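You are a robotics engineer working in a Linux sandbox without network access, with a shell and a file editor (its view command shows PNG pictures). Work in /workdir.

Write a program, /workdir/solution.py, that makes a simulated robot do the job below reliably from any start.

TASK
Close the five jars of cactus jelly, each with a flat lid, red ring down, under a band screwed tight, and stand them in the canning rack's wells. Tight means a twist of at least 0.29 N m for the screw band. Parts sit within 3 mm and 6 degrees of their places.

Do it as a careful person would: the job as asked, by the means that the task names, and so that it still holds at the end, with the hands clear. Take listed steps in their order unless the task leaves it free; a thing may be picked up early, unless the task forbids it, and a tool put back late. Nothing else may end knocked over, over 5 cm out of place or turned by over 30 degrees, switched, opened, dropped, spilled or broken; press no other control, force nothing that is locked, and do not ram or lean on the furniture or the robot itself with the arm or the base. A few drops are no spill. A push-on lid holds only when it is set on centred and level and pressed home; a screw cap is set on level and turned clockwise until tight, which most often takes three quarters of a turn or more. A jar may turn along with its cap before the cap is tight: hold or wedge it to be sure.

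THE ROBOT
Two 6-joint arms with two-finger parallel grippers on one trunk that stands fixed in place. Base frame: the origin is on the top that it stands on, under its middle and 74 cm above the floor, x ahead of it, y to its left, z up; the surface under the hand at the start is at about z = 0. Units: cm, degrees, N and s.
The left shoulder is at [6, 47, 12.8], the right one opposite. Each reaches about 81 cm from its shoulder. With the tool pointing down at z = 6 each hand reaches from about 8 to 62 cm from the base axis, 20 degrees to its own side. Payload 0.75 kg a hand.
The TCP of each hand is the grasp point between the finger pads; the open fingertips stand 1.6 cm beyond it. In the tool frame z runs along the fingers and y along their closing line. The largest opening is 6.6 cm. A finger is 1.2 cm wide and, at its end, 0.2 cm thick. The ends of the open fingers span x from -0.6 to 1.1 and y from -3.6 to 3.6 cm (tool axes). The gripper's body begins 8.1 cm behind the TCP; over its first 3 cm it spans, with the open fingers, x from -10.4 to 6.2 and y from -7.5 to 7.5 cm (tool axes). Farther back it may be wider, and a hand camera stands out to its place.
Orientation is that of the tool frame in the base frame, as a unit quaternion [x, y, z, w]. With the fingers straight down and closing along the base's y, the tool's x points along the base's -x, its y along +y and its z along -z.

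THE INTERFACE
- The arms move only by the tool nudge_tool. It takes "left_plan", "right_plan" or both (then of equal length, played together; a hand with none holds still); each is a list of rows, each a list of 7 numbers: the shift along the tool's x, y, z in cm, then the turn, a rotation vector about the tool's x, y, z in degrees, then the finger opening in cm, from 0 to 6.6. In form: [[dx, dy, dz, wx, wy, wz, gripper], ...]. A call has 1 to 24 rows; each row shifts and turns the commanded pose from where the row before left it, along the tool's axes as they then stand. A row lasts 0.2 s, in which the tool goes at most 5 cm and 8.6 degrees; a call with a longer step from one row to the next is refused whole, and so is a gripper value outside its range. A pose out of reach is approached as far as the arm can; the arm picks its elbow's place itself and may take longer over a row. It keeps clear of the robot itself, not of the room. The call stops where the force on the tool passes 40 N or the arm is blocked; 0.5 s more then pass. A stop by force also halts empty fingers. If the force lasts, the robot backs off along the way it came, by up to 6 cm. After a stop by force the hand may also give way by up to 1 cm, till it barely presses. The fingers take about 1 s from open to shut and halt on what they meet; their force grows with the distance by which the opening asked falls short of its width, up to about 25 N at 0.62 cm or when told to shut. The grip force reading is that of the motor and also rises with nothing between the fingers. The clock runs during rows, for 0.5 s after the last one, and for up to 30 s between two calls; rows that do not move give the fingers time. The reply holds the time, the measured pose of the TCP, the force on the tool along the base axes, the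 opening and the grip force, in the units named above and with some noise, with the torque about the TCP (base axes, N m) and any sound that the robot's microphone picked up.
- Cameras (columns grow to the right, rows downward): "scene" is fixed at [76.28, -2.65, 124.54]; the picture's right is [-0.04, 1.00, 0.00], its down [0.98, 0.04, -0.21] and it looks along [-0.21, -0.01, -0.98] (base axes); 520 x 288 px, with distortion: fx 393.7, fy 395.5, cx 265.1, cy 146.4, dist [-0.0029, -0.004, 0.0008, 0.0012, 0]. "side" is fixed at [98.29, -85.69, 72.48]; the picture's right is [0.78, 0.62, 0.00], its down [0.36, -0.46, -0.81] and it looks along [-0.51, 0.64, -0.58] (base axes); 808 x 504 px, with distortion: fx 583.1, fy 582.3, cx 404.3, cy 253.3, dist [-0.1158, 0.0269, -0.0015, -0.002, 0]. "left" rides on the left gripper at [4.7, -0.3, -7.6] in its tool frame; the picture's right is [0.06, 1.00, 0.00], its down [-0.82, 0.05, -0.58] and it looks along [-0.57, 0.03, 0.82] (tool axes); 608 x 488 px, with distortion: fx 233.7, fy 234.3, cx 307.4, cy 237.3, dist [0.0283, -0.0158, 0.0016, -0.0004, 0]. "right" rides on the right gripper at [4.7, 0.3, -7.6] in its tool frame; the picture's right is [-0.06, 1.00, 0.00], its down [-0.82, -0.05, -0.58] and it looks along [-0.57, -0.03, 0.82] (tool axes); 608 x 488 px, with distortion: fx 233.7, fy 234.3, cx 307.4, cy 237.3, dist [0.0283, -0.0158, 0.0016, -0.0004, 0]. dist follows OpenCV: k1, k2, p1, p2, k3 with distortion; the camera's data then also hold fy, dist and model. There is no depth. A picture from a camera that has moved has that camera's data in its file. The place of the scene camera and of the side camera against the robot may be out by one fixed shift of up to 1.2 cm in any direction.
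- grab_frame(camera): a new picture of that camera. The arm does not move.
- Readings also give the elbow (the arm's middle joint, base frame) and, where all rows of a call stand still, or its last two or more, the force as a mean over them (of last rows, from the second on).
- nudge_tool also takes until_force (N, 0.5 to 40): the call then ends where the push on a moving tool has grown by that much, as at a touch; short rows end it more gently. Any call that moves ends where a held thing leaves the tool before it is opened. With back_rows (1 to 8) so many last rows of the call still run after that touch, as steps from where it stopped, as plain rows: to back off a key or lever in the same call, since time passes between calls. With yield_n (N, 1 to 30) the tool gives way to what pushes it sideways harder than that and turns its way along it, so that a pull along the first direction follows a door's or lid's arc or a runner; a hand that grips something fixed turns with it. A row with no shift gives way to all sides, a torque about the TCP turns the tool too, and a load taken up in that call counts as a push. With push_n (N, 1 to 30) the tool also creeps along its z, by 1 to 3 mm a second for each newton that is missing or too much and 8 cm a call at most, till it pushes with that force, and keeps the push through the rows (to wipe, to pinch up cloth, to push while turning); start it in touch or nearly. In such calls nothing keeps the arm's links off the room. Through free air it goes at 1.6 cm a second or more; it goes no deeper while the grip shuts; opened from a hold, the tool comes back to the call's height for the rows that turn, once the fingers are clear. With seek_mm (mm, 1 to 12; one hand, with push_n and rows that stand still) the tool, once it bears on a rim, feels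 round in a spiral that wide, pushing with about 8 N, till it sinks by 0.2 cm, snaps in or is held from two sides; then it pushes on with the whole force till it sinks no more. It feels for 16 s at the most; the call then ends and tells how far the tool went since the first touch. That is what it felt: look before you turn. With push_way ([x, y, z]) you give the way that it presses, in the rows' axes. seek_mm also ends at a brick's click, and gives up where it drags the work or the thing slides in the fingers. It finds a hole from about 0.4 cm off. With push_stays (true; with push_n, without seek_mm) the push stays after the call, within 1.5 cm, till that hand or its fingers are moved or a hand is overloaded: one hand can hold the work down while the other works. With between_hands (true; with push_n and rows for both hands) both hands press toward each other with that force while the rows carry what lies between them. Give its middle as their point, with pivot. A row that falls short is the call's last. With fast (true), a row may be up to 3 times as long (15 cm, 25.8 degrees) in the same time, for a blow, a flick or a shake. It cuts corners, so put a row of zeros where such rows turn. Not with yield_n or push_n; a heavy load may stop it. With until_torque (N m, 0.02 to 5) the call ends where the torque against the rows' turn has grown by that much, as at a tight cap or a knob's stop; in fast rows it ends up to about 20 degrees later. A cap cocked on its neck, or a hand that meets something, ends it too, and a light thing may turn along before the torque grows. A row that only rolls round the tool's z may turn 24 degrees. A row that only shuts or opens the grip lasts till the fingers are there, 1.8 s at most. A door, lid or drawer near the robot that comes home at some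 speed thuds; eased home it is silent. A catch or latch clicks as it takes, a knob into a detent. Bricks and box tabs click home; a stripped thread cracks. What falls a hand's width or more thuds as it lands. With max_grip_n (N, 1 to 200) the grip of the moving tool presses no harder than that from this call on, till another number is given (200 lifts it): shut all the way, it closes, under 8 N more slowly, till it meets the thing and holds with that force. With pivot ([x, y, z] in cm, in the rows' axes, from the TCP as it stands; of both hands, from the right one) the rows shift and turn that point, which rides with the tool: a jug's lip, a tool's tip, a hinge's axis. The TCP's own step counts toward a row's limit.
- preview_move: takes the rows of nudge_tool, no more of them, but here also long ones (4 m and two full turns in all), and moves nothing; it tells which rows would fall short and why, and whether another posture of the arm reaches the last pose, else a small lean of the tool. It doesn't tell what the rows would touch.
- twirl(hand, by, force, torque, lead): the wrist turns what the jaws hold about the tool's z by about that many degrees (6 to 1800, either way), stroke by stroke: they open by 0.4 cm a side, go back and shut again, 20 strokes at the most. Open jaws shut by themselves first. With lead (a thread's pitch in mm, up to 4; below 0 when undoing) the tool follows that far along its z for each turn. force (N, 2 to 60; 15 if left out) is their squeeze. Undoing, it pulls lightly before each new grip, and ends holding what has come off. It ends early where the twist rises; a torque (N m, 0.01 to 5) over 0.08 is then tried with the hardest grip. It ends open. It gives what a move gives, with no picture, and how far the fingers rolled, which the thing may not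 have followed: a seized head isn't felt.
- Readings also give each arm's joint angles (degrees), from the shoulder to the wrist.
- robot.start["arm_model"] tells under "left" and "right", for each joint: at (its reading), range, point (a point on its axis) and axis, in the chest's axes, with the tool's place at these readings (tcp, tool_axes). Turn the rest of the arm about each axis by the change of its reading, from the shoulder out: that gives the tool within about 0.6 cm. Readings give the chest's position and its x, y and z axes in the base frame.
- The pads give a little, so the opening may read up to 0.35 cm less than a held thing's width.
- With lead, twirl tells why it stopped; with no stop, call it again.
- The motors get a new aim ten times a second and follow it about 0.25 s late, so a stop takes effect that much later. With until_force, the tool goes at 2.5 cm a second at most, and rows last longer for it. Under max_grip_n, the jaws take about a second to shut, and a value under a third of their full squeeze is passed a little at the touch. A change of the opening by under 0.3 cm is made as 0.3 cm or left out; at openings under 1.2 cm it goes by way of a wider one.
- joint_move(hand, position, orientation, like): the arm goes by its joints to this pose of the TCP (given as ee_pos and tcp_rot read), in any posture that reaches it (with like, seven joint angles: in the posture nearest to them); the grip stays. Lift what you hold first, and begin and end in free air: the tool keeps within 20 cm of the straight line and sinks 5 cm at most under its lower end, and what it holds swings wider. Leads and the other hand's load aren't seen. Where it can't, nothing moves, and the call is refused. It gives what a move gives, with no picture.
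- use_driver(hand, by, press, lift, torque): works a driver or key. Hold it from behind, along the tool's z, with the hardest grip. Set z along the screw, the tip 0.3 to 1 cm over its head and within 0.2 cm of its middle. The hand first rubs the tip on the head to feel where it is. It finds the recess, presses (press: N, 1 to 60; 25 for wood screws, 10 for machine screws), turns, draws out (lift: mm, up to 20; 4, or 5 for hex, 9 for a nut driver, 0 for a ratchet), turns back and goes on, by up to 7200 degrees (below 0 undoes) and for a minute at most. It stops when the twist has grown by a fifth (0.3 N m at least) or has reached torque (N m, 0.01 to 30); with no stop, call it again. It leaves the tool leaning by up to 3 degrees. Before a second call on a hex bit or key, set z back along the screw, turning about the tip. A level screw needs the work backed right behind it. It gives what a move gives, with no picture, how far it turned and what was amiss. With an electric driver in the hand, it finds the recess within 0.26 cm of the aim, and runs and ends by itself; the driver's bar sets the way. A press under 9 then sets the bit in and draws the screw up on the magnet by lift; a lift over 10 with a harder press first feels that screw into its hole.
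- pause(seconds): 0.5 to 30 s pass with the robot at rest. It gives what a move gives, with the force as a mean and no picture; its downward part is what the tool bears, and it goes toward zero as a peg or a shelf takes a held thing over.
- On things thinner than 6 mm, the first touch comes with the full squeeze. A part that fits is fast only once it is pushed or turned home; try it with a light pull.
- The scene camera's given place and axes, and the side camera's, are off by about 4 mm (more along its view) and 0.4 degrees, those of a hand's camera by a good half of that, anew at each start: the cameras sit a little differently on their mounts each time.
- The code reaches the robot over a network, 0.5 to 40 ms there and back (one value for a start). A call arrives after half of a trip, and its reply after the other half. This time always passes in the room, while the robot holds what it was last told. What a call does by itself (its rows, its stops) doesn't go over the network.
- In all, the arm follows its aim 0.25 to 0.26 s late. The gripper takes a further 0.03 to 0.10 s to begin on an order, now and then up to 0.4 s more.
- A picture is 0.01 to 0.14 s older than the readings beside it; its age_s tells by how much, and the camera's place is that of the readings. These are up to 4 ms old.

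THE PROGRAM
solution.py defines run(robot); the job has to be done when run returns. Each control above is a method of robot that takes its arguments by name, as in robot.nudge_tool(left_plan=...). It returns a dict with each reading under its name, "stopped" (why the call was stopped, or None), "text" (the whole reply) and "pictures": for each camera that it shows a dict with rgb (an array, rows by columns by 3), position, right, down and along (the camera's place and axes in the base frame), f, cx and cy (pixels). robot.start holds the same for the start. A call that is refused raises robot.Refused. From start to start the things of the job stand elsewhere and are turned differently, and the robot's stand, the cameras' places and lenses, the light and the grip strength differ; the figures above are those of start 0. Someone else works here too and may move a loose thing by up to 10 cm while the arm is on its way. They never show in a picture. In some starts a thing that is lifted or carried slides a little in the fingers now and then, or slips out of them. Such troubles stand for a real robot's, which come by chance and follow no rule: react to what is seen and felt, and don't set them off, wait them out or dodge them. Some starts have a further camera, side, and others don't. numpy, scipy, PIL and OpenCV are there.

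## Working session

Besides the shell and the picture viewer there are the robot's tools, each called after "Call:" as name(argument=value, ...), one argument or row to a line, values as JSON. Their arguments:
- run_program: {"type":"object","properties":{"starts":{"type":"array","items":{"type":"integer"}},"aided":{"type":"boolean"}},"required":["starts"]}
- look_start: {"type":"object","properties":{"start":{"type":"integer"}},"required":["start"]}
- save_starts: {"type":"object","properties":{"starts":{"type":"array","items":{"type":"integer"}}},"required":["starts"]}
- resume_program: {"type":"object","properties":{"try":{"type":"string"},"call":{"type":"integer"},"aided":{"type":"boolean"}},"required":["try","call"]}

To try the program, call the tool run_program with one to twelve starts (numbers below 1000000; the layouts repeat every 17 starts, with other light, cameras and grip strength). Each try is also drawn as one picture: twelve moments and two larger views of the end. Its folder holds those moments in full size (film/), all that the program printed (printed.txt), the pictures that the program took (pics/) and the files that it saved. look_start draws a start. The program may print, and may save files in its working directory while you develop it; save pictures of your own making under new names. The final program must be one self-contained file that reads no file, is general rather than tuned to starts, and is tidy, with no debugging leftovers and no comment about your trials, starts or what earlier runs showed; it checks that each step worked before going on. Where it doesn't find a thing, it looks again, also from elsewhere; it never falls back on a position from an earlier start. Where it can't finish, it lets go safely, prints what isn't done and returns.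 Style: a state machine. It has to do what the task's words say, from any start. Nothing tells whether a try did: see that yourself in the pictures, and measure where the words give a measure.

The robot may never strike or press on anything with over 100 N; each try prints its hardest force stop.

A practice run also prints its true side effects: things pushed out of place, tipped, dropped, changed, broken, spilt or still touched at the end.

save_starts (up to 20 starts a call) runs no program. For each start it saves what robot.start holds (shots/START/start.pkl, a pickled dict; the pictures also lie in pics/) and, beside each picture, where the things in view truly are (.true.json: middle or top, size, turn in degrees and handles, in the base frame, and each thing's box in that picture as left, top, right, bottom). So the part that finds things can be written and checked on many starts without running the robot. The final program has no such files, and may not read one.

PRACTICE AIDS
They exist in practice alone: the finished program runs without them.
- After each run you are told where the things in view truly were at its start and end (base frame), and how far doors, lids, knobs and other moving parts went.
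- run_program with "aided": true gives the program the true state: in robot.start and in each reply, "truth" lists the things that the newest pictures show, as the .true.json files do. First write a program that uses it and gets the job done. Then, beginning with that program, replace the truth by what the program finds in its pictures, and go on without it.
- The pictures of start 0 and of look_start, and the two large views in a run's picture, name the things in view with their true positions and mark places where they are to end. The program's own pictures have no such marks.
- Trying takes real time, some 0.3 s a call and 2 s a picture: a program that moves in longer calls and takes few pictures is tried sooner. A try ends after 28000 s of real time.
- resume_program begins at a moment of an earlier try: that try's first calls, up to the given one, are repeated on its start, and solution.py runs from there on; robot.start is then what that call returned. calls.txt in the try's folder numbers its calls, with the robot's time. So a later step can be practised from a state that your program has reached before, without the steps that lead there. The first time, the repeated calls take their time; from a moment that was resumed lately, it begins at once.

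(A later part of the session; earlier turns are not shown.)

```bash
cd /workdir; cat src/f_job.py
```

```text
# ---------------------------------------------------------------- the job

JAR_HEIGHT, CLOSED_HEIGHT = BULK["jar"][1], BULK["closed jar"][1]
LID_RISE = 0.19  # a seated lid's top above the rim
BAND_RISE = 1.3  # a band's top above the rim, when it is well round the lid and not yet on the thread
JAR_WEIGHT, LID_SQUEEZE = 4.0, 9.0  # N
KINDS = ("jar", "lid", "band")  # in the order in which they are put together
TIGHT, MOST_STROKES = 0.29, 8  # N m, and tries to reach it
MOST_TROUBLES, MOST_SETBACKS = 40, 8  # in all, and without any progress between them
NECK_GRIP, BAND_GRIP = 0.75, 1.7  # below the top of an open jar, and of a closed one
ROOT_PITCHES, YAWS = (32.0, 44.0, 54.0, 62.0), (0, 10, -10, 20, -20, 30, -30)
# Views for calibration: ahead, aside, distance, pitch, roll and yaw.
VIEWS = [(-6, -6, 28, 0, 0, 0), (-4, 6, 26, 0, 60, 0), (0, 0, 24, 5, 130, 0), (0, -3, 24, 10, 60, 0), (8, 0, 26, 30, 0, 0),
         (0, -3, 24, 15, -60, 0), (-2, 2, 24, 5, -130, 0), (-3, -2, 22, 22, -55, 35), (-2, -3, 22, 28, 0, -30)]


class Grip:
    """Where a point of the tool goes, counted from the top of a part, and how the tool is turned.

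    Its stops are the places that it passes there: how far ahead, and how far up."""

    def __init__(self, point, offset, r, stops=((0.0, 0.0), (0.0, 3.0))):
        self.point, self.offset, self.r = point, offset, r
        self.ahead = unit(cross(r[:, 1], UP))
        self.stops = [offset + ahead * self.ahead + up * UP for ahead, up in stops]


def lid_grips(yaw, normal, height):
    """A lid is wider than the fingertips open, so they come down beyond its middle and draw back round it."""
    for off, pitch in itertools.product((0, 20, -20, 40, -40), (40, 32, 46, 22)):
        tilt = swing(UP, normal)
        r = tilt @ attitude(yaw + off, pitch)
        depth = np.clip(height - 3.3 * abs(r[2, 1]) + 0.05, 0.3, 1.25)
        beyond_middle = max((depth - 0.1) * np.tan((pitch + 11.3) * RADIAN) + 0.15, 0.8 + 0.55 * (depth - 0.3))
        yield Grip(HEEL, tilt @ (beyond_middle * heading(yaw + off) - depth * UP), r, ((0.0, 0.0), (1.7, 0.0), (1.7, 3.0)))


def band_grips(yaw, normal):
    """A band is pinched by its wall."""
    for off, pitch, side in itertools.product((0, 25, -25, 50, -50), (15, 3, 27), (1, -1)):
        r = swing(UP, normal) @ attitude(yaw + off, pitch)
        yield Grip(PAD, -side * 3.25 * r[:, 1] - (0.55 - 0.5 * np.sin(pitch * RADIAN)) * normal, r)


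def neck_grips(yaw, pitch):
    return [Grip(WAIST, -NECK_GRIP * UP, attitude(yaw + off, pitch), ((0.0, 0.0), (0.0, 3.2))) for off in YAWS]


def root_grips(yaw, pitch):
    """A closed jar is wider than the fingertips open, so they come down beyond it and their roots take its band."""
    return [Grip(ROOT, -BAND_GRIP * UP, attitude(yaw + off, pitch), ((0.0, 0.0), (0.0, 4.6))) for off in YAWS]


def crowding(gap):
    """The cost of having no more room than this."""
    return np.exp(-1.5 * np.maximum(gap, -5.0))


def levelled(r, held):
    """The tool's axes, turned so that what it holds is level."""
    return swing(r @ held.normal, UP) @ r


def seen_well(part, quality=0.4):
    return part.quality > quality and part.shown > 0.3


class Work(Part):
    """The jar that is being closed: the kind of part that is uppermost on it, and how far its band has been turned."""

    def __init__(self, centre, closed=False):
        super().__init__("jar", centre)
        self.top, self.strokes, self.tight = "band" if closed else "jar", int(closed), closed


class Job:
    """The states of the job. Each does one step, checks it, and gives the state that comes next."""

    def __init__(self, robot):
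        self.link, self.room = Link(robot), Room(Shot(robot.start["pictures"]["scene"]))
        self.arms = self.left, self.right = [Arm(self.link, hand, self.room) for hand in ("left", "right")]
        self.busy = self.left  # the arm that worked last
        self.station = None  # the spot of the mat where the jars are closed
        self.work = None
        self.stowed = {}  # the closed jars, by their wells
        self.free_twists = []  # what it takes to turn a band that is still loose
        self.troubles = self.setbacks = self.slack_bands = 0

    def run(self, state):
        while state:
            checkpoint(self, state)  # DEV
            try:
                state = state()
            except Trouble as trouble:
                state = self.recover(trouble)

    @property
    def change(self):
        """A step that has failed is tried again from another side."""
        return (0, 0, 12, -12, 22, -22)[self.setbacks % 6]

    # ------------------------------------------------------------ looking

    def make_way_for(self, arm):
        """One arm works at a time; the other waits on its own side."""
        (self.left if arm is self.right else self.right).park()
        self.busy = arm
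        return arm

    def scene(self):
        return Shot(self.link.call("grab_frame", camera="scene")["pictures"]["scene"])

    def domain(self, arm):
        """The fixture that an arm takes its parts from, and their kinds."""
        return (self.room.mat, ("lid", "band")) if arm is self.left else (self.room.board, ("jar",))

    def loose(self, kind):
        return [part for part in self.room.of_kind(kind) if part is not self.work]

    def missing(self, kind):
        """How many parts of a kind must be lying loose without being known."""
        used = self.work is not None and KINDS.index(kind) <= KINDS.index(self.work.top)
        held = sum(arm.held.kind in (kind, "closed jar") for arm in self.arms if arm.held)
        return WELLS - len(self.stowed) - used - held - len(self.loose(kind))

    def notice(self, shot, kinds):
        """Takes note of the loose parts that a picture shows near by. One too many is one that has been moved."""
        self.room.hide_card(shot)
        taken = [jar for jar in (self.work, *self.stowed.values()) if jar]
        found = [part for part in parts_in(shot, kinds, USUAL_TOP[kinds[0]] - 0.5) if part.shown > 0.55
                 and size(part.centre - shot.origin) < 40 and all(apart(part.centre, jar.centre) > 6 for jar in taken)]
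        new = [part for part in found if all(apart(part.centre, known.centre) > 3.5 for known in self.loose(part.kind))]
        for part in found:
            self.room.learn(part)
        for part in new:
            tell(self, "new", part)  # DEV
            unseen = [known for known in self.loose(part.kind) if known not in found and apart(known.centre, part.centre) < 12]
            if unseen and self.missing(part.kind) < 0:
                self.room.forget(min(unseen, key=lambda known: apart(known.centre, part.centre)))

    def search(self, arm):
        """Looks over an arm's side of the top, from place after place, till all its parts are known."""
        fixture, kinds = self.domain(arm)
        for ahead, aside in ((0, 0), (8, -9), (8, 9), (-10, 9), (-10, -9), (0, -22), (0, 22)):
            if max(map(self.missing, kinds)) > 0:
                place = fixture.world([ahead, aside, USUAL_TOP[kinds[0]]])
                self.notice(self.make_way_for(arm).view(place, 22, 15, yaw=self.change), kinds)

    def calibrate(self, arm):
        """Learns the errors of an arm's readings. Gives the rack and the parts as that arm sees them."""
        room, (fixture, kinds) = self.room, self.domain(arm)
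        axes = turn(UP, arm.facing(fixture.origin))
        middle = at_height(arm.shoulder, USUAL_TOP[kinds[0]]) + min(apart(arm.shoulder, fixture.origin), 45) * axes[:, 0]
        shots = [arm.view(middle + axes @ [ahead, aside, 0], *pose, study_fingers=True) for ahead, aside, *pose in VIEWS]
        for shot in shots:
            room.hide_card(shot)
        adjust(arm, shots, kinds)
        rack = room.rack
        for distance, pitch in ((24, 25), (20, 46)):
            shot = arm.view(at_height(rack.origin, WELL_HEIGHT), distance, pitch)
            rack = find_rack(shot, rack, 4.0)
            for k, well in wells_in(shot, rack).items():
                arm.note(shot, ("well", k), WELL_HEIGHT, well)
        places = arm.model.calibrate()
        wells = {key[1]: at for key, at in places.items() if key[0] == "well"}
        if len(wells) < 3:
            raise Trouble("the rack's wells are not seen")
        log("calibrated", arm.hand, len(arm.model.sightings), arm.model.error, arm.model.fitness, len(wells), rack.yaw)  # DEV
        arm.park()
        return rack_through(wells, np.ones(len(wells)), rack), [Part(key[0], at) for key, at in places.items() if key[0] in kinds]

    def join_frames(self, seen):
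        """Each arm tells how far off the rack is, though not quite which way; together they tell where it is."""
        def misfit(x):
            return [apart(x, arm.shoulder) - apart(rack.origin, arm.shoulder) for arm, (rack, _) in seen.items()]

        origin = at_height(least_squares(misfit, self.room.rack.origin[:2]).x, 0.0)
        log("scene shift", origin - self.room.rack.origin, origin)  # DEV
        self.room.shift(origin - self.room.rack.origin)
        for arm, (rack, parts) in seen.items():
            error = arm.facing(origin) - arm.facing(rack.origin)
            arm.model.error[0] += error * arm.model.axes[0, 2]
            for part in parts:
                self.room.learn(part.moved(arm.shoulder - turn(UP, error) @ arm.shoulder, turn(UP, error)))
            self.room.rack = Spot(*origin[:2], rack.yaw + error)
            log("  ", arm.hand, "%.2f %.2f" % (error, self.room.rack.yaw))  # DEV

    def examine(self, shot, part, reach=2.5):
        """Finds a part again in a picture from close by. Where it is gone, notes what is seen instead."""
        found = locate_tilted(shot, locate(shot, part.kind, part.centre, part.normal, reach, 0.6 * reach, 8.0))
        self.room.forget(part)
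        tell(self, "examine", found)  # DEV
        if seen_well(found) and abs(found.centre[2] - part.centre[2]) < 1.8:
            if reach < 2 or kind_by_colour(shot, found.centre, found.normal) in (part.kind, None):
                return self.room.learn(found)
        self.notice(shot, ("jar",) if part.kind == "jar" else ("lid", "band"))
        raise Trouble(f"the {part.kind} is not where it was")

    def measure_hold(self, arm, shot):
        """Finds how a part sits in the fingers, where it may have slid or swivelled, and masks it in the picture."""
        (p, r), held, fits = shot.tool, arm.held, []
        guess = held.moved(p, r)
        searches = [partial(locate_held, shot, held, 0.6, 6), partial(locate_held, shot, held, 1.5, 36)]
        if held.kind in ("lid", "band"):
            searches.insert(0, lambda: locate(shot, held.kind, guess.centre, guess.normal, 1.2, 0.8, 10.0).moved(-r.T @ p, r.T))
        for search in searches:
            found = search()
            log("hold", found.kind, "q %.2f %.2f" % (found.quality, found.shown), "moved", r @ (found.centre - held.centre), "%.1f" % angle_between(found.normal, held.normal), "w", arm.width, arm.read("finger_force"), "ahead/up", ((r @ (found.centre - HEEL)) @ np.array([cross(r[:, 1], UP), UP]).T), arm.touches(found))  # DEV
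            fits += [found] if seen_well(found, 0.3) and arm.touches(found) else []
            if fits and fits[-1].quality > 0.45:
                break
        if fits:
            arm.held = max(fits, key=lambda fit: fit.quality - 0.04 * size(fit.centre - held.centre))
            tell(self, "hold", arm.held.moved(p, r))  # DEV
            shot.hide(arm.held.moved(p, r).outline(), 4)
        return bool(fits)

    def check_hold(self, arm):
        shot = arm.look()
        if not (arm.gripping and (self.measure_hold(arm, shot) or arm.load)):
            raise Trouble(f"the {arm.held.kind} does not sit in the fingers as it should")
        return shot

    def top_of_work(self, arm):
        """The part that is uppermost on the jar in work, which may have been moved."""
        jar, others = self.work, [*self.stowed.values(), *self.loose("jar")]
        for distance, pitch in ((15, 20), (26, 15)):
            shot = arm.view(jar.centre, distance, pitch, yaw=self.change)
            self.room.hide_card(shot)
            tops = [top for top in parts_in(shot, KINDS, jar.centre[2] + 0.4) if abs(top.centre[2] - jar.centre[2]) < 2.5
                    and apart(top.centre, jar.centre) < 12 and all(apart(top.centre, other.centre) > 5 for other in others)]
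            if tops:
                top = min(tops, key=lambda top: apart(top.centre, jar.centre))
                log("work shows", top.kind, "off %.2f rise %.2f lean %.1f" % (apart(top.centre, jar.centre), top.centre[2] - jar.centre[2], top.lean))  # DEV
                tell(self, "top", top)  # DEV
                return top, shot
        if self.setbacks > 3:
            self.room.forget(self.work)
            self.work = None
        raise Trouble("the jar in work is not seen")

    # ------------------------------------------------------------ planning

    def room_for(self, arm, part, grip, spare=()):
        """How much room an arm has in a grip, and on the last bit of the way to it."""
        return min(arm.room_at(arm.posture(grip.point, part.centre + stop, grip.r), (part, *spare)) for stop in grip.stops)

    def best_grip(self, arm, parts, grips, spare=(), enough=0.75 * BERTH):
        """The first of these parts and its grips that has enough room, or else the one with the most."""
        tried = []
        for part in parts:
            for grip in grips(part):
                tried.append((self.room_for(arm, part, grip, spare), part, grip))
                if tried[-1][0] > enough:
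                    return part, grip
        gap, part, grip = max(tried, key=lambda option: option[0], default=(-1, None, None))
        log("  ! little room", arm.hand, "%.2f" % gap)  # DEV
        if gap < 0:
            raise Trouble(f"the {arm.hand} hand has no room to take the next part" if tried else "a part is missing")
        return part, grip

    def jar_in(self, well):
        return Part("closed jar", at_height(wells_of(self.room.rack)[well], RACK_FLOOR + CLOSED_HEIGHT))

    def waiting_jars(self):
        """The open jars in the order in which they are taken: those that crowd the rack go first."""
        return sorted(self.loose("jar"), key=lambda jar: apart(jar.centre, self.room.rack.origin))

    def gaps_round(self, jar):
        """By arm and pitch, the room in each grip on a closed jar: to the card, each well's jar and each waiting jar."""
        others, tables = [*map(self.jar_in, range(WELLS)), *self.waiting_jars()], {}
        for arm, pitch in itertools.product((self.left, self.right), ROOT_PITCHES):
            table = [np.full(1 + len(others), -np.inf)]
            for grip in root_grips(arm.facing(jar.centre), pitch):
                postures = [arm.posture(grip.point, jar.centre + stop, grip.r) for stop in grip.stops]
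                if all(q is not None for q in postures):
                    points = np.vstack([arm.bulk(q) for q in postures])
< truncated lines 280-542 >
...earn=False)
        log("lowered", arm.carried.centre - top, arm.read("contact_force"))  # DEV

    def set_lid(self):
        arm = self.left
        self.over_jar("jar")
        self.lower_on_jar(LID_RISE + 0.1, 1.4)
        self.leave(arm)
        return self.inspect_station

    def take_band(self, band=None, then=None):
        def grips(band):
            return band_grips(arm.facing(band.centre) + self.change, band.normal)

        arm = self.left
        band, grip = self.choose("band", band, grips)
        arm.travel(PAD, band.centre + 4.5 * UP + 0.5 * grip.ahead, grip.r)
        band = self.recheck(band)
        arm.opening = 2.6
        grip = self.best_grip(arm, [band], grips, self.under(band))[1]
        arm.travel(PAD, band.centre + grip.offset + 2 * band.normal, grip.r, (band, *self.under(band)), exact=0.12)
        arm.put(PAD, band.centre + grip.offset, step=0.6, exact=0.08)
        if not 0.4 < arm.fingers(0.0) < 1.3:
            log("w", arm.width)  # DEV
            raise Trouble("the fingers have missed the band's wall")
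        self.room.forget(band)
        arm.hold(band)
        arm.shift(3 * UP, step=1.0)
        self.check_hold(arm)
        return then or (self.inspect_station if self.under(band) else self.set_band)

    def set_band(self):
        """A band fits the lid closely. Where its wall comes to rest on the lid, it is lifted and tried a little to one side."""
        arm = self.left
        for beside in (0 * UP, 0 * UP, *0.13 * spokes(UP, 3)):
            self.over_jar("lid")
            self.lower_on_jar(BAND_RISE, 0.8, beside)
            self.check_hold(arm)
            log("set", beside, arm.carried.centre - self.work.centre, "%.1f" % arm.carried.lean, arm.read("contact_force"))  # DEV
            if arm.carried.foot[2] + 3.45 * np.sin(arm.carried.lean * RADIAN) < self.work.centre[2] + LID_RISE - 0.22:
                self.leave(arm)
                return self.inspect_station
            arm.shift(1.6 * UP, step=0.5, learn=False)
        raise Trouble("the band catches on the lid")

    def tighten(self, band):
        """One stroke of the wrist. Where the fingertips have slid on a band that is down, they take a firmer hold."""
        jar = self.work
        if jar.strokes >= MOST_STROKES:
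            jar.tight, self.slack_bands = True, self.slack_bands + 1
            return self.inspect_closed_jar
        down = jar.strokes > 1 and band.centre[2] - jar.centre[2] < 0.65
        stroke = (WedgedStroke if down and jar.strokes % 4 else Stroke)(self.left, band, self.free_twists)
        stroke.press()
        jar.strokes += 1
        jar.tight = stroke.turn(jar.strokes == 1)
        return self.inspect_station

    # ------------------------------------------------------------ standing it in the rack

    def take_closed_jar(self, well, arm, pitch):
        self.make_way_for(arm).open()
        self.check_rack(arm, well)
        jar = Part("closed jar", self.work.centre + (CLOSED_HEIGHT - JAR_HEIGHT) * UP)
        grip = self.best_grip(arm, [jar], lambda jar: root_grips(arm.facing(jar.centre), pitch), (self.work, self.room.rack))[1]
        clear = max(grip.r[2] @ (ROOT - PAD), 0.0)
        for back, up, reach in ((6.0, 5.0, 2.0), (0.07 * (pitch - 30), 2.5, 0.8)):
            arm.travel(ROOT, jar.centre - back * grip.ahead + (clear + up) * UP, grip.r, [self.work], exact=0.15)
            band = locate(arm.look(), "band", jar.centre, UP, reach, 0.4 * reach, 2.0)
            log("closed", band.centre - jar.centre, "q %.2f %.2f" % (band.quality, band.shown))  # DEV
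            if not seen_well(band):
                raise Trouble("the closed jar is not where it was")
            jar.centre = band.centre
        arm.put(ROOT, jar.centre + (clear + 0.3) * UP, step=0.7, exact=0.06)
        arm.put(ROOT, jar.centre + 0.3 * UP, step=0.35, exact=0.1)
        arm.put(ROOT, jar.centre + grip.offset, step=0.3)
        log("at", arm.pose[0] + arm.pose[1] @ ROOT - jar.centre - grip.offset, arm.read("contact_force"))  # DEV
        if not 5.9 < arm.fingers(5.0) < 6.5:
            log("w", arm.width)  # DEV
            raise Trouble("the fingers have missed the closed jar")
        self.room.forget(self.work)
        self.work = None
        arm.hold(jar, JAR_WEIGHT)
        arm.held.centre -= EY * arm.held.centre[1]
        arm.shift(4.2 * UP, step=0.6)
        return partial(self.stow, arm, well, pitch)

    def check_rack(self, arm, well):
        """Measures the rack from where the hand will come to this well; if it has been moved, finds it again."""
        room, free = self.room, [k for k in range(WELLS) if k not in self.stowed]
        for distance, pitch, yaw in ((19, 35, 0), (22, 40, 15), (16, 45, -15)):
            shot = arm.view(wells_of(room.rack)[well], distance, pitch, yaw=yaw + self.change)
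            for jar in (self.work, *self.stowed.values()):
                shot.hide(jar.outline(), 3)
            wells = wells_in(shot, room.rack, free)
            if well in wells or len(wells) > 2:
                break
        else:
            self.move_rack(find_rack(arm.view(at_height(room.rack.origin, WELL_HEIGHT), 30, 20), room.rack, 11.0))
            raise Trouble("the well is not where it was")
        before = wells_of(room.rack)[well]  # DEV
        self.move_rack(rack_through({k: ring.centre for k, ring in wells.items()},
                                    [ring.quality * (2 if k == well else 1) for k, ring in wells.items()], room.rack))
        log("well", well, wells_of(room.rack)[well], "moved", wells_of(room.rack)[well] - before, well in wells and wells[well].centre - wells_of(room.rack)[well], {k: round(float(w.quality), 2) for k, w in wells.items()})  # DEV

    def move_rack(self, rack):
        self.room.rack = rack
        for well, jar in self.stowed.items():
            jar.centre = self.jar_in(well).centre

    def stow(self, arm, well, pitch):
        """The jar hides its ring from the camera, so the hand feels whether it goes in, and tries beside if not."""
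        ring, foot = wells_of(self.room.rack)[well], arm.held.foot
        held, arm.held = arm.held, None
        grip = self.best_grip(arm, [self.jar_in(well)], lambda jar: root_grips(arm.facing(ring), pitch), [self.room.rack])[1]
        arm.held = held
        arm.travel(foot, ring + 2.0 * UP, levelled(grip.r, held))
        for ahead, aside in ((0.1, 0), (0.6, 0), (-0.35, 0), (0.1, 0.55), (0.1, -0.55), (1.1, 0)):
            beside = ahead * grip.ahead + aside * cross(UP, grip.ahead)
            arm.put(foot, ring + beside + 0.8 * UP, step=0.5, exact=0.07)
            arm.put(foot, ring + beside - 1.5 * UP, step=0.3, learn=False)
            log("probe", beside, "foot", arm.carried.foot - ring, "F", arm.read("contact_force"), arm.width)  # DEV
            if arm.carried.foot[2] < ring[2] - 0.7:
                break
            arm.shift(2.3 * UP, step=0.5, learn=False)
        else:
            raise Trouble("the jar does not go into its ring")
        spot = at_height(arm.carried.foot, RACK_FLOOR)
        arm.put(foot, spot - 0.2 * UP, step=0.3, learn=False)
        log("down", arm.carried.foot - spot, "F", arm.read("contact_force"))  # DEV
        self.work = self.room.learn(Work(spot + JAR_HEIGHT * UP, closed=True))
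        self.leave(arm)
        return self.inspect_closed_jar

    def inspect_closed_jar(self):
        """Sees where the closed jar stands. Once it is in its well, looks over the station for the next."""
        band = self.top_of_work(self.busy)[0]
        if band.lean > 6:
            raise Trouble("the closed jar stands askew")
        self.work.centre = band.centre - (CLOSED_HEIGHT - JAR_HEIGHT) * UP
        stands_in = next((well for well in range(WELLS) if apart(band.centre, self.jar_in(well).centre) < 1.0
                          and abs(band.centre[2] - self.jar_in(well).centre[2]) < 0.5), None)
        well, arm, pitch = self.next_move(Part("closed jar", band.centre), stands_in)
        if well != stands_in:
            return partial(self.take_closed_jar, well, arm, pitch)
        self.stowed[well] = self.room.learn(self.jar_in(well))
        self.work, self.setbacks = None, 0
        if len(self.stowed) < WELLS:
            self.notice(self.busy.view(self.station, 26, 20), ("lid", "band"))
        return self.next_step

    # ------------------------------------------------------------ troubles, and the end

    def recover(self, trouble):
        print("Trouble:", trouble)
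        self.troubles, self.setbacks = self.troubles + 1, self.setbacks + 1
        if HALT: return None  # DEV
        if self.troubles > MOST_TROUBLES + 3 or self.setbacks > MOST_SETBACKS + 3:
            for arm in self.arms:
                arm.release()
            return self.report
        return self.regroup

    def regroup(self):
        """Gets the hands clear, finds out what they still hold, and picks the job up from there."""
        for arm in self.arms:
            if arm.held and not arm.gripping:
                if arm.held.kind == "closed jar":
                    foot = arm.carried.foot
                    self.work = self.room.learn(Work(at_height(foot, self.room.floor(foot) + JAR_HEIGHT), closed=True))
                arm.held, arm.load = None, 0.0
            arm.withdraw()
        given_up = self.troubles > MOST_TROUBLES or self.setbacks > MOST_SETBACKS
        for arm in self.arms:
            if arm.load:
                return partial(self.bring_jar, arm)
        if self.left.held and (given_up or self.setbacks > 3):
            return self.put_aside
        if given_up:
            return self.finish
        if self.station is None:
            return self.survey
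        return self.inspect_closed_jar if self.work and self.work.tight else self.take_stock

    def take_stock(self):
        if self.work:
            self.work.top = self.top_of_work(self.make_way_for(self.left))[0].kind
        for arm in self.arms:
            self.search(arm)
        return self.next_step

    def finish(self):
        if self.left.held:
            self.put_aside()
        for arm in (self.busy, *self.arms):
            arm.park()
        return self.report

    def report(self):
        undone = WELLS - len(self.stowed)
        print(f"Not done: {undone} of the jars do not stand closed in the rack." if undone else "All jars stand closed in the rack.")
        if self.slack_bands:
            print(f"Not done: {self.slack_bands} of the bands did not reach the twist that counts as tight.")


class Stroke:
    """Turns a band by friction: the open fingertips press on its flange while the wrist rolls."""

    POINT, OPENING, DEPTH = np.array([0.2, 0.0, TIP_Z]), 6.25, 0.0
    FIRST, LAST, LIGHT, FIRM = -162.0, 160.0, 18.0, 28.0

    def __init__(self, arm, band, free_twists):
        self.arm, self.centre, self.yaw, self.free_twists = arm, band.centre, arm.facing(band.centre), free_twists
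        self.roll, self.force, self.lopsided = self.FIRST, 0.0, 0.0
        self.shift, self.tilt, self.miss = np.zeros((3, 3))

    @property
    def free_twist(self):
        return np.median(self.free_twists or 0.15)

    def command(self, roll, force):
        arm, r = self.arm, to_matrix(self.tilt) @ attitude(self.yaw, 0.0, roll)
        near = arm.q + np.eye(6)[5] * (self.roll - roll) * np.sign(arm.model.axes[5, 2])
        q = arm.model.solve(self.centre + self.shift - r @ self.POINT, r, near, self.POINT)[0]
        return q + arm.lead(q, np.array([0, 1, 1, 0, 0, 0]) * min(force / 4, 1), force)

    def step(self, by, force):
        """Rolls on, then trims the pose by what is felt. Gives the twist against the roll."""
        arm, count = self.arm, max(2, int(abs(by) / 8) + 1)
        commands = [self.command(self.roll + by * k / count, self.force + (force - self.force) * k / count) for k in range(1, count + 1)]
        arm.send(commands + commands[-1:] * 3)
        self.roll, self.force = self.roll + by, force
        (p, r), torque = arm.pose, arm.read("ft_torque")
        self.miss, self.lopsided = p + r @ self.POINT - self.centre, torque @ r[:, 0]
        self.tilt += 0.3 * r[:, 0] * self.lopsided
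        self.shift = np.r_[self.shift[:2] - 0.3 * self.miss[:2], self.miss[2]]
        log("  roll %4d %2d" % (self.roll, force), "e", self.miss, "F", arm.read("contact_force"), "T", torque @ r, "w %.2f" % arm.width, angles(self))  # DEV
        return -float(torque @ r[:, 2])

    def press(self):
        arm, r = self.arm, attitude(self.yaw, 0.0, self.FIRST)
        arm.travel(self.POINT, self.centre + 3 * UP, r, exact=0.15)
        band = locate(arm.look(), "band", self.centre, UP, 1.0, 0.5, 3.0)
        log("band", band.centre - self.centre, band.quality)  # DEV
        if not seen_well(band):
            raise Trouble("the band is not where it was")
        self.centre = band.centre
        arm.fingers(self.OPENING)
        arm.put(self.POINT, self.centre + 0.6 * UP, step=0.8, exact=0.06)
        arm.put(self.POINT, self.centre - self.DEPTH * UP, step=0.2, learn=False)
        self.step(0, 8.0)
        self.step(0, self.LIGHT)

    def lift(self):
        self.step(0, 0.0)
        self.arm.put(self.POINT, self.centre + 3 * UP, attitude(self.yaw, 0.0, self.roll), step=1.0)

    def turn(self, first):
        """Tells whether the band is tight. Where it gets stiff, the hand goes on in short steps and presses harder."""
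        stiff = []
        while self.roll < self.LAST and size(self.miss[:2]) < 0.65 and len(stiff) < 10:
            twist = self.step(min(10 if stiff else 30, self.LAST - self.roll), self.FIRM if stiff else self.LIGHT)
            if first and self.roll < self.FIRST + 130:
                self.free_twists.append(twist)
            else:
                stiff = [*stiff, twist - self.free_twist] if twist > self.free_twist + 0.12 else []
            if len(stiff) > 3 and np.median(stiff[-4:]) > TIGHT + 0.05:
                break
        self.lift()
        log("twists", np.array(stiff), self.free_twist)  # DEV
        return len(stiff) > 3 and np.median(stiff[-4:]) > TIGHT


class WedgedStroke(Stroke):
    """The fingertips press on the lid, inside the flange, and are spread against the flange's edge."""

    POINT, OPENING, DEPTH = PAD, 4.6, 0.2

    def turn(self, first):
        twists = []
        for count in range(10):
            self.step(3, self.FIRM)
            if count and abs(self.lopsided) < 0.35:
                self.arm.fingers(6.0)
                while len(twists) < 14 and self.arm.width < 5.3 and size(self.miss[:2]) < 0.65 and np.sum(np.array(twists) > TIGHT + 0.03) < 4:
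                    twists.append(self.step(6, self.FIRM) - self.free_twist)
                self.arm.fingers(self.OPENING)
                break
        self.lift()
        log("twists wedged", np.array(twists), self.free_twist)  # DEV
        return np.sum(np.array(twists) > TIGHT) > 1


def run(robot):
    job = Job(robot)
    job.run(job.survey)
```

```bash
cd /workdir; sed -n 278,546p src/f_job.py
```

```text
                if all(q is not None for q in postures):
                    points = np.vstack([arm.bulk(q) for q in postures])
                    gaps = [self.room.card_distance(points) - 0.5, *(other.distance(points).min() + 0.3 for other in others)]
                    table.append(np.minimum(gaps, min(min(0.12 * (q[2] - 22), 1.0 + 0.1 * abs(q[4])) for q in postures)))
            tables[arm, pitch] = np.array(table)
        return tables

    def next_move(self, closed_jar, stands_in):
        """Plans the least crowded way to fill the rack, and gives its first move: the well, the arm and its pitch.

        A jar that neither arm can take all the way is handed over in a well that both reach."""
        free, waiting = set(range(WELLS)) - set(self.stowed), 1 + WELLS + np.arange(len(self.waiting_jars()))
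        places = {well: self.gaps_round(self.jar_in(well)) for well in free}
        places.update(here=self.gaps_round(closed_jar), station=self.gaps_round(Part("closed jar", self.station + CLOSED_HEIGHT * UP)))

        @cache
        def move(source, well, filled):
            standing = [0, *(1 + k for k in (*self.stowed, *filled)), *waiting[len(filled):]]
            costs = {(arm, pitch): 0.1 + 0.002 * pitch + sum(crowding(places[end][arm, pitch][:, standing].min(1).max()) for end in (source, well))
                     for arm, pitch in places[well]}
            way = min(costs, key=costs.get)
            return 0.0 if source == "here" and well == stands_in else costs[way], well, *way

        def filling(well, filled):
            source = "station" if filled else "here"
            ways = [[move(source, well, filled)]] + [[move(source, via, filled), move(via, well, filled)] for via in free - filled - {well, stands_in if not filled else None}]
            return min(ways, key=cost)

        def cost(moves):
            return sum(step[0] for step in moves)

        plan = min(([step for n, well in enumerate(order) for step in filling(well, frozenset(order[:n]))]
                    for order in itertools.permutations(free)), key=cost)
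        log("plan", [("%.2f" % c, w, a.hand[0], int(p)) for c, w, a, p in plan])  # DEV
        return plan[0][1:]

    def room_to_deliver(self, arm, spot, pitch):
        jar = Part("jar", spot + JAR_HEIGHT * UP)
        return max(self.room_for(arm, jar, grip, self.room.parts) for grip in neck_grips(arm.facing(spot), pitch)[:5])

    def station_cost(self, spot):
        if self.left.posture(PAD, spot + 17 * UP, attitude(self.left.facing(spot))) is None:
            return np.inf
        lids = sorted(apart(lid.centre, spot) for lid in self.loose("lid")) + [np.inf] * 2
        gaps = [2 * (lids[0] - 6.5), lids[1] - 10.5, max(self.room_to_deliver(self.right, spot, pitch) for pitch in (45, 50))]
        return crowding(np.array(gaps)).sum() + 0.1 * len(self.bands_near(spot))

    def bands_near(self, spot):
        return [band for band in self.loose("band") if apart(band.centre, spot) < 8.5]

    def free_spot(self):
        """The spot of the mat with the most room round it."""
        spots = self.room.mat.world(box(*np.outer(np.array(MAT_SIZE) / 2 - 4.6, [-1, 1]), (MAT_TOP, MAT_TOP)))
        others = [self.station, self.station + 2 * EY, *(part.centre for part in self.room.parts)]
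        return max(spots, key=lambda spot: min(11.0, *(apart(spot, at) for at in others))
                   - 0.03 * abs(apart(spot, self.left.shoulder) - 42))

    def carrying_attitude(self, arm, place):
        """The tool's axes for setting down what it holds, from the side that has room; level, if it can be held so."""
        r = arm.pose[1] if arm.held.kind == "closed jar" else levelled(arm.pose[1], arm.held)
        yaw = arm.facing(place) - bearing(cross(r[:, 1], UP))
        top = place + BULK[arm.held.kind][1] * UP
        held, arm.held = arm.held, None
        gaps = {off: arm.room_at(arm.posture(held.centre, top, turn(UP, yaw + off) @ r), [self.work]) for off in (*YAWS, 40, -40)}
        arm.held = held
        return turn(UP, yaw + max(gaps, key=lambda off: min(gaps[off], BERTH))) @ r

    # ------------------------------------------------------------ getting ready

    def survey(self):
        for arm in (self.right, self.left):
            arm.park()
        self.room.fit(self.scene())
        self.join_frames({arm: self.calibrate(arm) for arm in self.arms})
        for arm in self.arms:
            self.search(arm)
        return self.choose_station

    def choose_station(self):
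        """The jars are closed near the corner of the mat that both hands reach; the mat keeps them from turning."""
        corner = np.array([3.8, 3.8, 0.0]) - np.array([*MAT_SIZE, 0.0]) / 2
        spots = [self.room.mat.world(corner + [x, y, MAT_TOP]) for x in (0, 1.5, 3.5, 6) for y in (0, 2)]
        self.station = min(spots, key=self.station_cost)
        log("station", self.station, len(self.room.parts))  # DEV
        return self.next_step

    def next_step(self):
        """Goes on with the jar in work, or else makes room for the next one and fetches it."""
        if self.work:
            return self.inspect_station
        if len(self.stowed) == WELLS or not self.loose("jar"):
            return self.finish
        if self.left.held and self.left.held.kind == "band":
            return self.put_aside
        for band in self.bands_near(self.station):
            if not self.left.held:
                return partial(self.take_band, band, self.put_aside)
        crowded = any(apart(lid.centre, self.station) < 14 for lid in self.loose("lid"))
        return self.take_lid if crowded and not self.left.held else self.take_jar

    def set_down(self, arm, spot):
        """Stands what an arm holds on a spot and takes the hand away. Gives the part as it then stands."""
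        def top(r):
            return spot - UP * ((np.vstack([arm.held.outline(), FINGER]) - arm.held.centre) @ r[2]).min()

        kind, r = arm.held.kind, self.carrying_attitude(arm, spot)
        arm.travel(arm.held.centre, top(r) + 3 * UP, r)
        if kind != "closed jar" and self.measure_hold(arm, arm.look()):
            r = levelled(r, arm.held)
        arm.put(arm.held.centre, top(r) + 0.6 * UP, r, step=0.8, exact=0.2)
        arm.put(arm.held.centre, top(r) + (0.1 - 0.09 * arm.load) * UP, step=0.25, learn=False)
        self.leave(arm)
        return Part(kind, spot + BULK[kind][1] * UP)

    def leave(self, arm):
        """Lets go of what has been set down, and takes the fingers off it the way they came."""
        held, ahead = arm.held, unit(cross(arm.aim[1][:, 1], UP))
        if arm.load:
            arm.load = 0.0
            arm.shift(0.1 * UP, learn=False)
        arm.let_go(2.0 if held.kind == "band" else OPEN)
        if held.kind == "lid":
            arm.shift(-min(0.4, arm.pose[0][2] + arm.pose[1][2] @ HEEL - self.room.floor(arm.pose[0])) * UP, step=0.3, learn=False)
        arm.shift(1.5 * (ahead if held.kind == "lid" else UP), step=0.5, learn=False)
        arm.shift(3.2 * UP, step=0.9)
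        if held.kind == "lid" and arm.fingers(5.6, force=LID_SQUEEZE) > 5.9:
            arm.held = held
            raise Trouble("the lid has stayed in the fingers")

    def put_aside(self):
        self.room.learn(self.set_down(self.make_way_for(self.left), self.free_spot()))
        return self.next_step

    # ------------------------------------------------------------ the open jar

    def take_jar(self):
        arm = self.make_way_for(self.right)
        rooms = {pitch: min(self.room_to_deliver(arm, self.station, pitch), BERTH) for pitch in (45, 40, 50, 55)}
        pitches = sorted(rooms, key=lambda pitch: -rooms[pitch])[:3]

        def grips(jar):
            return [grip for pitch in pitches for grip in neck_grips(arm.facing(jar.centre) + self.change, pitch)]

        arm.open()
        jar = self.best_grip(arm, self.waiting_jars(), grips)[0]
        shot = arm.view(jar.centre, 18, 22, yaw=self.change)
        self.notice(shot, ("jar",))
        jar, grip = self.best_grip(arm, [self.examine(shot, self.room.at(jar))], grips)
        arm.travel(WAIST, jar.centre - 2 * grip.ahead + 4 * UP, grip.r, exact=0.15)
        jar = self.examine(arm.look(), jar, 1.2)
        arm.put(WAIST, jar.centre + 1.7 * UP, step=0.7, exact=0.06)
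        arm.put(WAIST, jar.centre + 0.3 * UP, step=0.35, exact=0.1)
        arm.put(WAIST, jar.centre + grip.offset, step=0.3)
        log("at", arm.pose[0] + arm.pose[1] @ WAIST - jar.centre - grip.offset, arm.read("contact_force"))  # DEV
        if arm.fingers(5.0) < 5.8:
            raise Trouble("the fingers have missed the jar's neck")
        self.room.forget(jar)
        arm.hold(Part("jar", jar.centre), JAR_WEIGHT)
        arm.shift(3 * UP, step=1.0)
        self.check_hold(arm)
        return partial(self.bring_jar, arm)

    def bring_jar(self, arm):
        closed = arm.held.kind == "closed jar"
        self.set_down(arm, self.station)
        self.work = self.room.learn(Work(self.station + JAR_HEIGHT * UP, closed))
        self.setbacks *= closed
        return self.inspect_station

    # ------------------------------------------------------------ closing it

    def inspect_station(self):
        """Sees how far the jar in work has got, and whether the last part sits right."""
        arm, jar = self.make_way_for(self.left), self.work
        if not arm.held:
            arm.open()
        top, shot = self.top_of_work(arm)
        off, rise = apart(top.centre, jar.centre), top.centre[2] - jar.centre[2]
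        if KINDS.index(top.kind) > KINDS.index(jar.top):
            self.setbacks = 0
        jar.top, held = top.kind, arm.held and arm.held.kind
        if top.kind == "jar":
            jar.centre = top.centre
            return {None: self.take_lid, "lid": self.set_lid}.get(held, self.put_aside)
        if top.kind == "lid":
            if off > 3 or rise < 0.3 and off < 0.8:
                jar.centre, off = at_height(top.centre, jar.centre[2]), 0.0
            if off < 0.3 and top.lean < 4:
                return {None: self.take_band, "band": self.set_band}.get(held, self.put_aside)
            return self.put_aside if held else partial(self.take_lid, top)
        if held:
            return self.put_aside
        bare = colour_shares(shot, top.centre, top.normal, [0.6, 1.4, 2.1])[0] > 0.3
        if not jar.strokes and (bare or top.lean > 6 or 0.8 < off < 3):
            return partial(self.take_band, top)
        jar.centre = at_height(top.centre, jar.centre[2])
        return self.inspect_closed_jar if jar.tight and rise < 0.75 else partial(self.tighten, top)

    def choose(self, kind, part, grips):
        """The given part, or else the loose one nearest to the station, and a grip on it."""
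        self.make_way_for(self.left).open()
        if part is None and not self.loose(kind):
            self.search(self.left)
        parts = [part] if part else sorted(self.loose(kind), key=lambda part: apart(part.centre, self.station))
        return self.best_grip(self.left, parts, grips, self.under(part))

    def under(self, part):
        """The jar that a part lies on, if any."""
        return [self.work] if part and self.work and apart(part.centre, self.work.centre) < 4 else []

    def recheck(self, part, reach=2.5):
        """Looks at a lid or band from where the hand is. One that lies on the jar is not a loose part."""
        shot = self.left.look()
        if self.under(part):
            found = locate_tilted(shot, locate(shot, part.kind, part.centre, part.normal, 1.2, 0.8, 8.0))
            return found if seen_well(found) else part
        return self.examine(shot, part, reach)

    def take_lid(self, lid=None):
        def grips(lid):
            """A lid that lies askew on the jar is best taken along the way that it has strayed."""
            normal, height = lid.normal if lid.lean > 4 else UP, max(lid.centre[2] - self.room.floor(lid.centre), 0.36)
            if self.under(lid):
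                strayed = wrap(2 * (bearing(self.work.centre - lid.centre) - arm.facing(lid.centre))) / 2
                yield from itertools.islice(lid_grips(arm.facing(lid.centre) + strayed, normal, 0.8), 4)
            yield from lid_grips(arm.facing(lid.centre) + self.change, normal, 0.36 if self.under(lid) else height)

        arm = self.left
        lid, grip = self.choose("lid", lid, grips)
        arm.travel(HEEL, lid.centre + 3.2 * UP, grip.r)
        lid = self.recheck(lid)
        grip = self.best_grip(arm, [lid], grips, self.under(lid))[1]
        at, beyond_it = lid.centre + grip.offset, 1.7 * unit(cross(grip.r[:, 1], lid.normal))
        arm.put(HEEL, at + beyond_it + 1.6 * UP, grip.r, step=1.0, exact=0.1)
        arm.put(HEEL, at + beyond_it, step=0.5, exact=0.1)
        arm.put(HEEL, at, step=0.4)
        log("at", arm.pose[0] + arm.pose[1] @ HEEL - at, arm.read("contact_force"))  # DEV
        if arm.fingers(5.6, force=LID_SQUEEZE) < 6.0:
            log("w", arm.width)  # DEV
            raise Trouble("the fingers have missed the lid")
        self.room.forget(lid)
        arm.hold(lid)
        arm.shift(3 * UP, step=1.0)
        self.check_hold(arm)
        return self.set_lid if self.work else self.next_step

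    def over_jar(self, kind):
        """Brings the held part over the jar, and measures both; the jar shows a top of this kind."""
        arm, top = self.left, self.work.centre
        r = self.carrying_attitude(arm, top)
        arm.travel(arm.held.centre, top + 4.0 * UP + (2.5 if kind == "jar" else 1.5) * cross(r[:, 1], UP), r, [self.work], exact=0.2)
        expected = top + (kind == "lid") * LID_RISE * UP
        found = locate(self.check_hold(arm), kind, expected, UP, 1.0, 0.4, 2.0)
        log("under it", found.centre - top, "q %.2f %.2f" % (found.quality, found.shown))  # DEV
        if found.quality < 0.42 or found.shown < 0.2 or abs(found.centre[2] - expected[2]) > 0.35:
            raise Trouble("the jar is not where it was")
        self.work.centre = at_height(found.centre, top[2])

    def lower_on_jar(self, height, above, beside=0.0):
        """Levels the held part a little above the jar, and lowers it till its top is this much higher than the rim."""
        arm, top = self.left, self.work.centre + beside + height * UP
        arm.put(arm.held.centre, top + (above + 0.5) * UP, levelled(arm.aim[1], arm.held), step=0.8)
        arm.put(arm.held.centre, top + above * UP, step=0.25, exact=0.05)
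        log("above", arm.carried.centre - top - above * UP)  # DEV
        arm.put(arm.held.centre, top, step=0.3, learn=False)
        log("lowered", arm.carried.centre - top, arm.read("contact_force"))  # DEV

    def set_lid(self):
        arm = self.left
```

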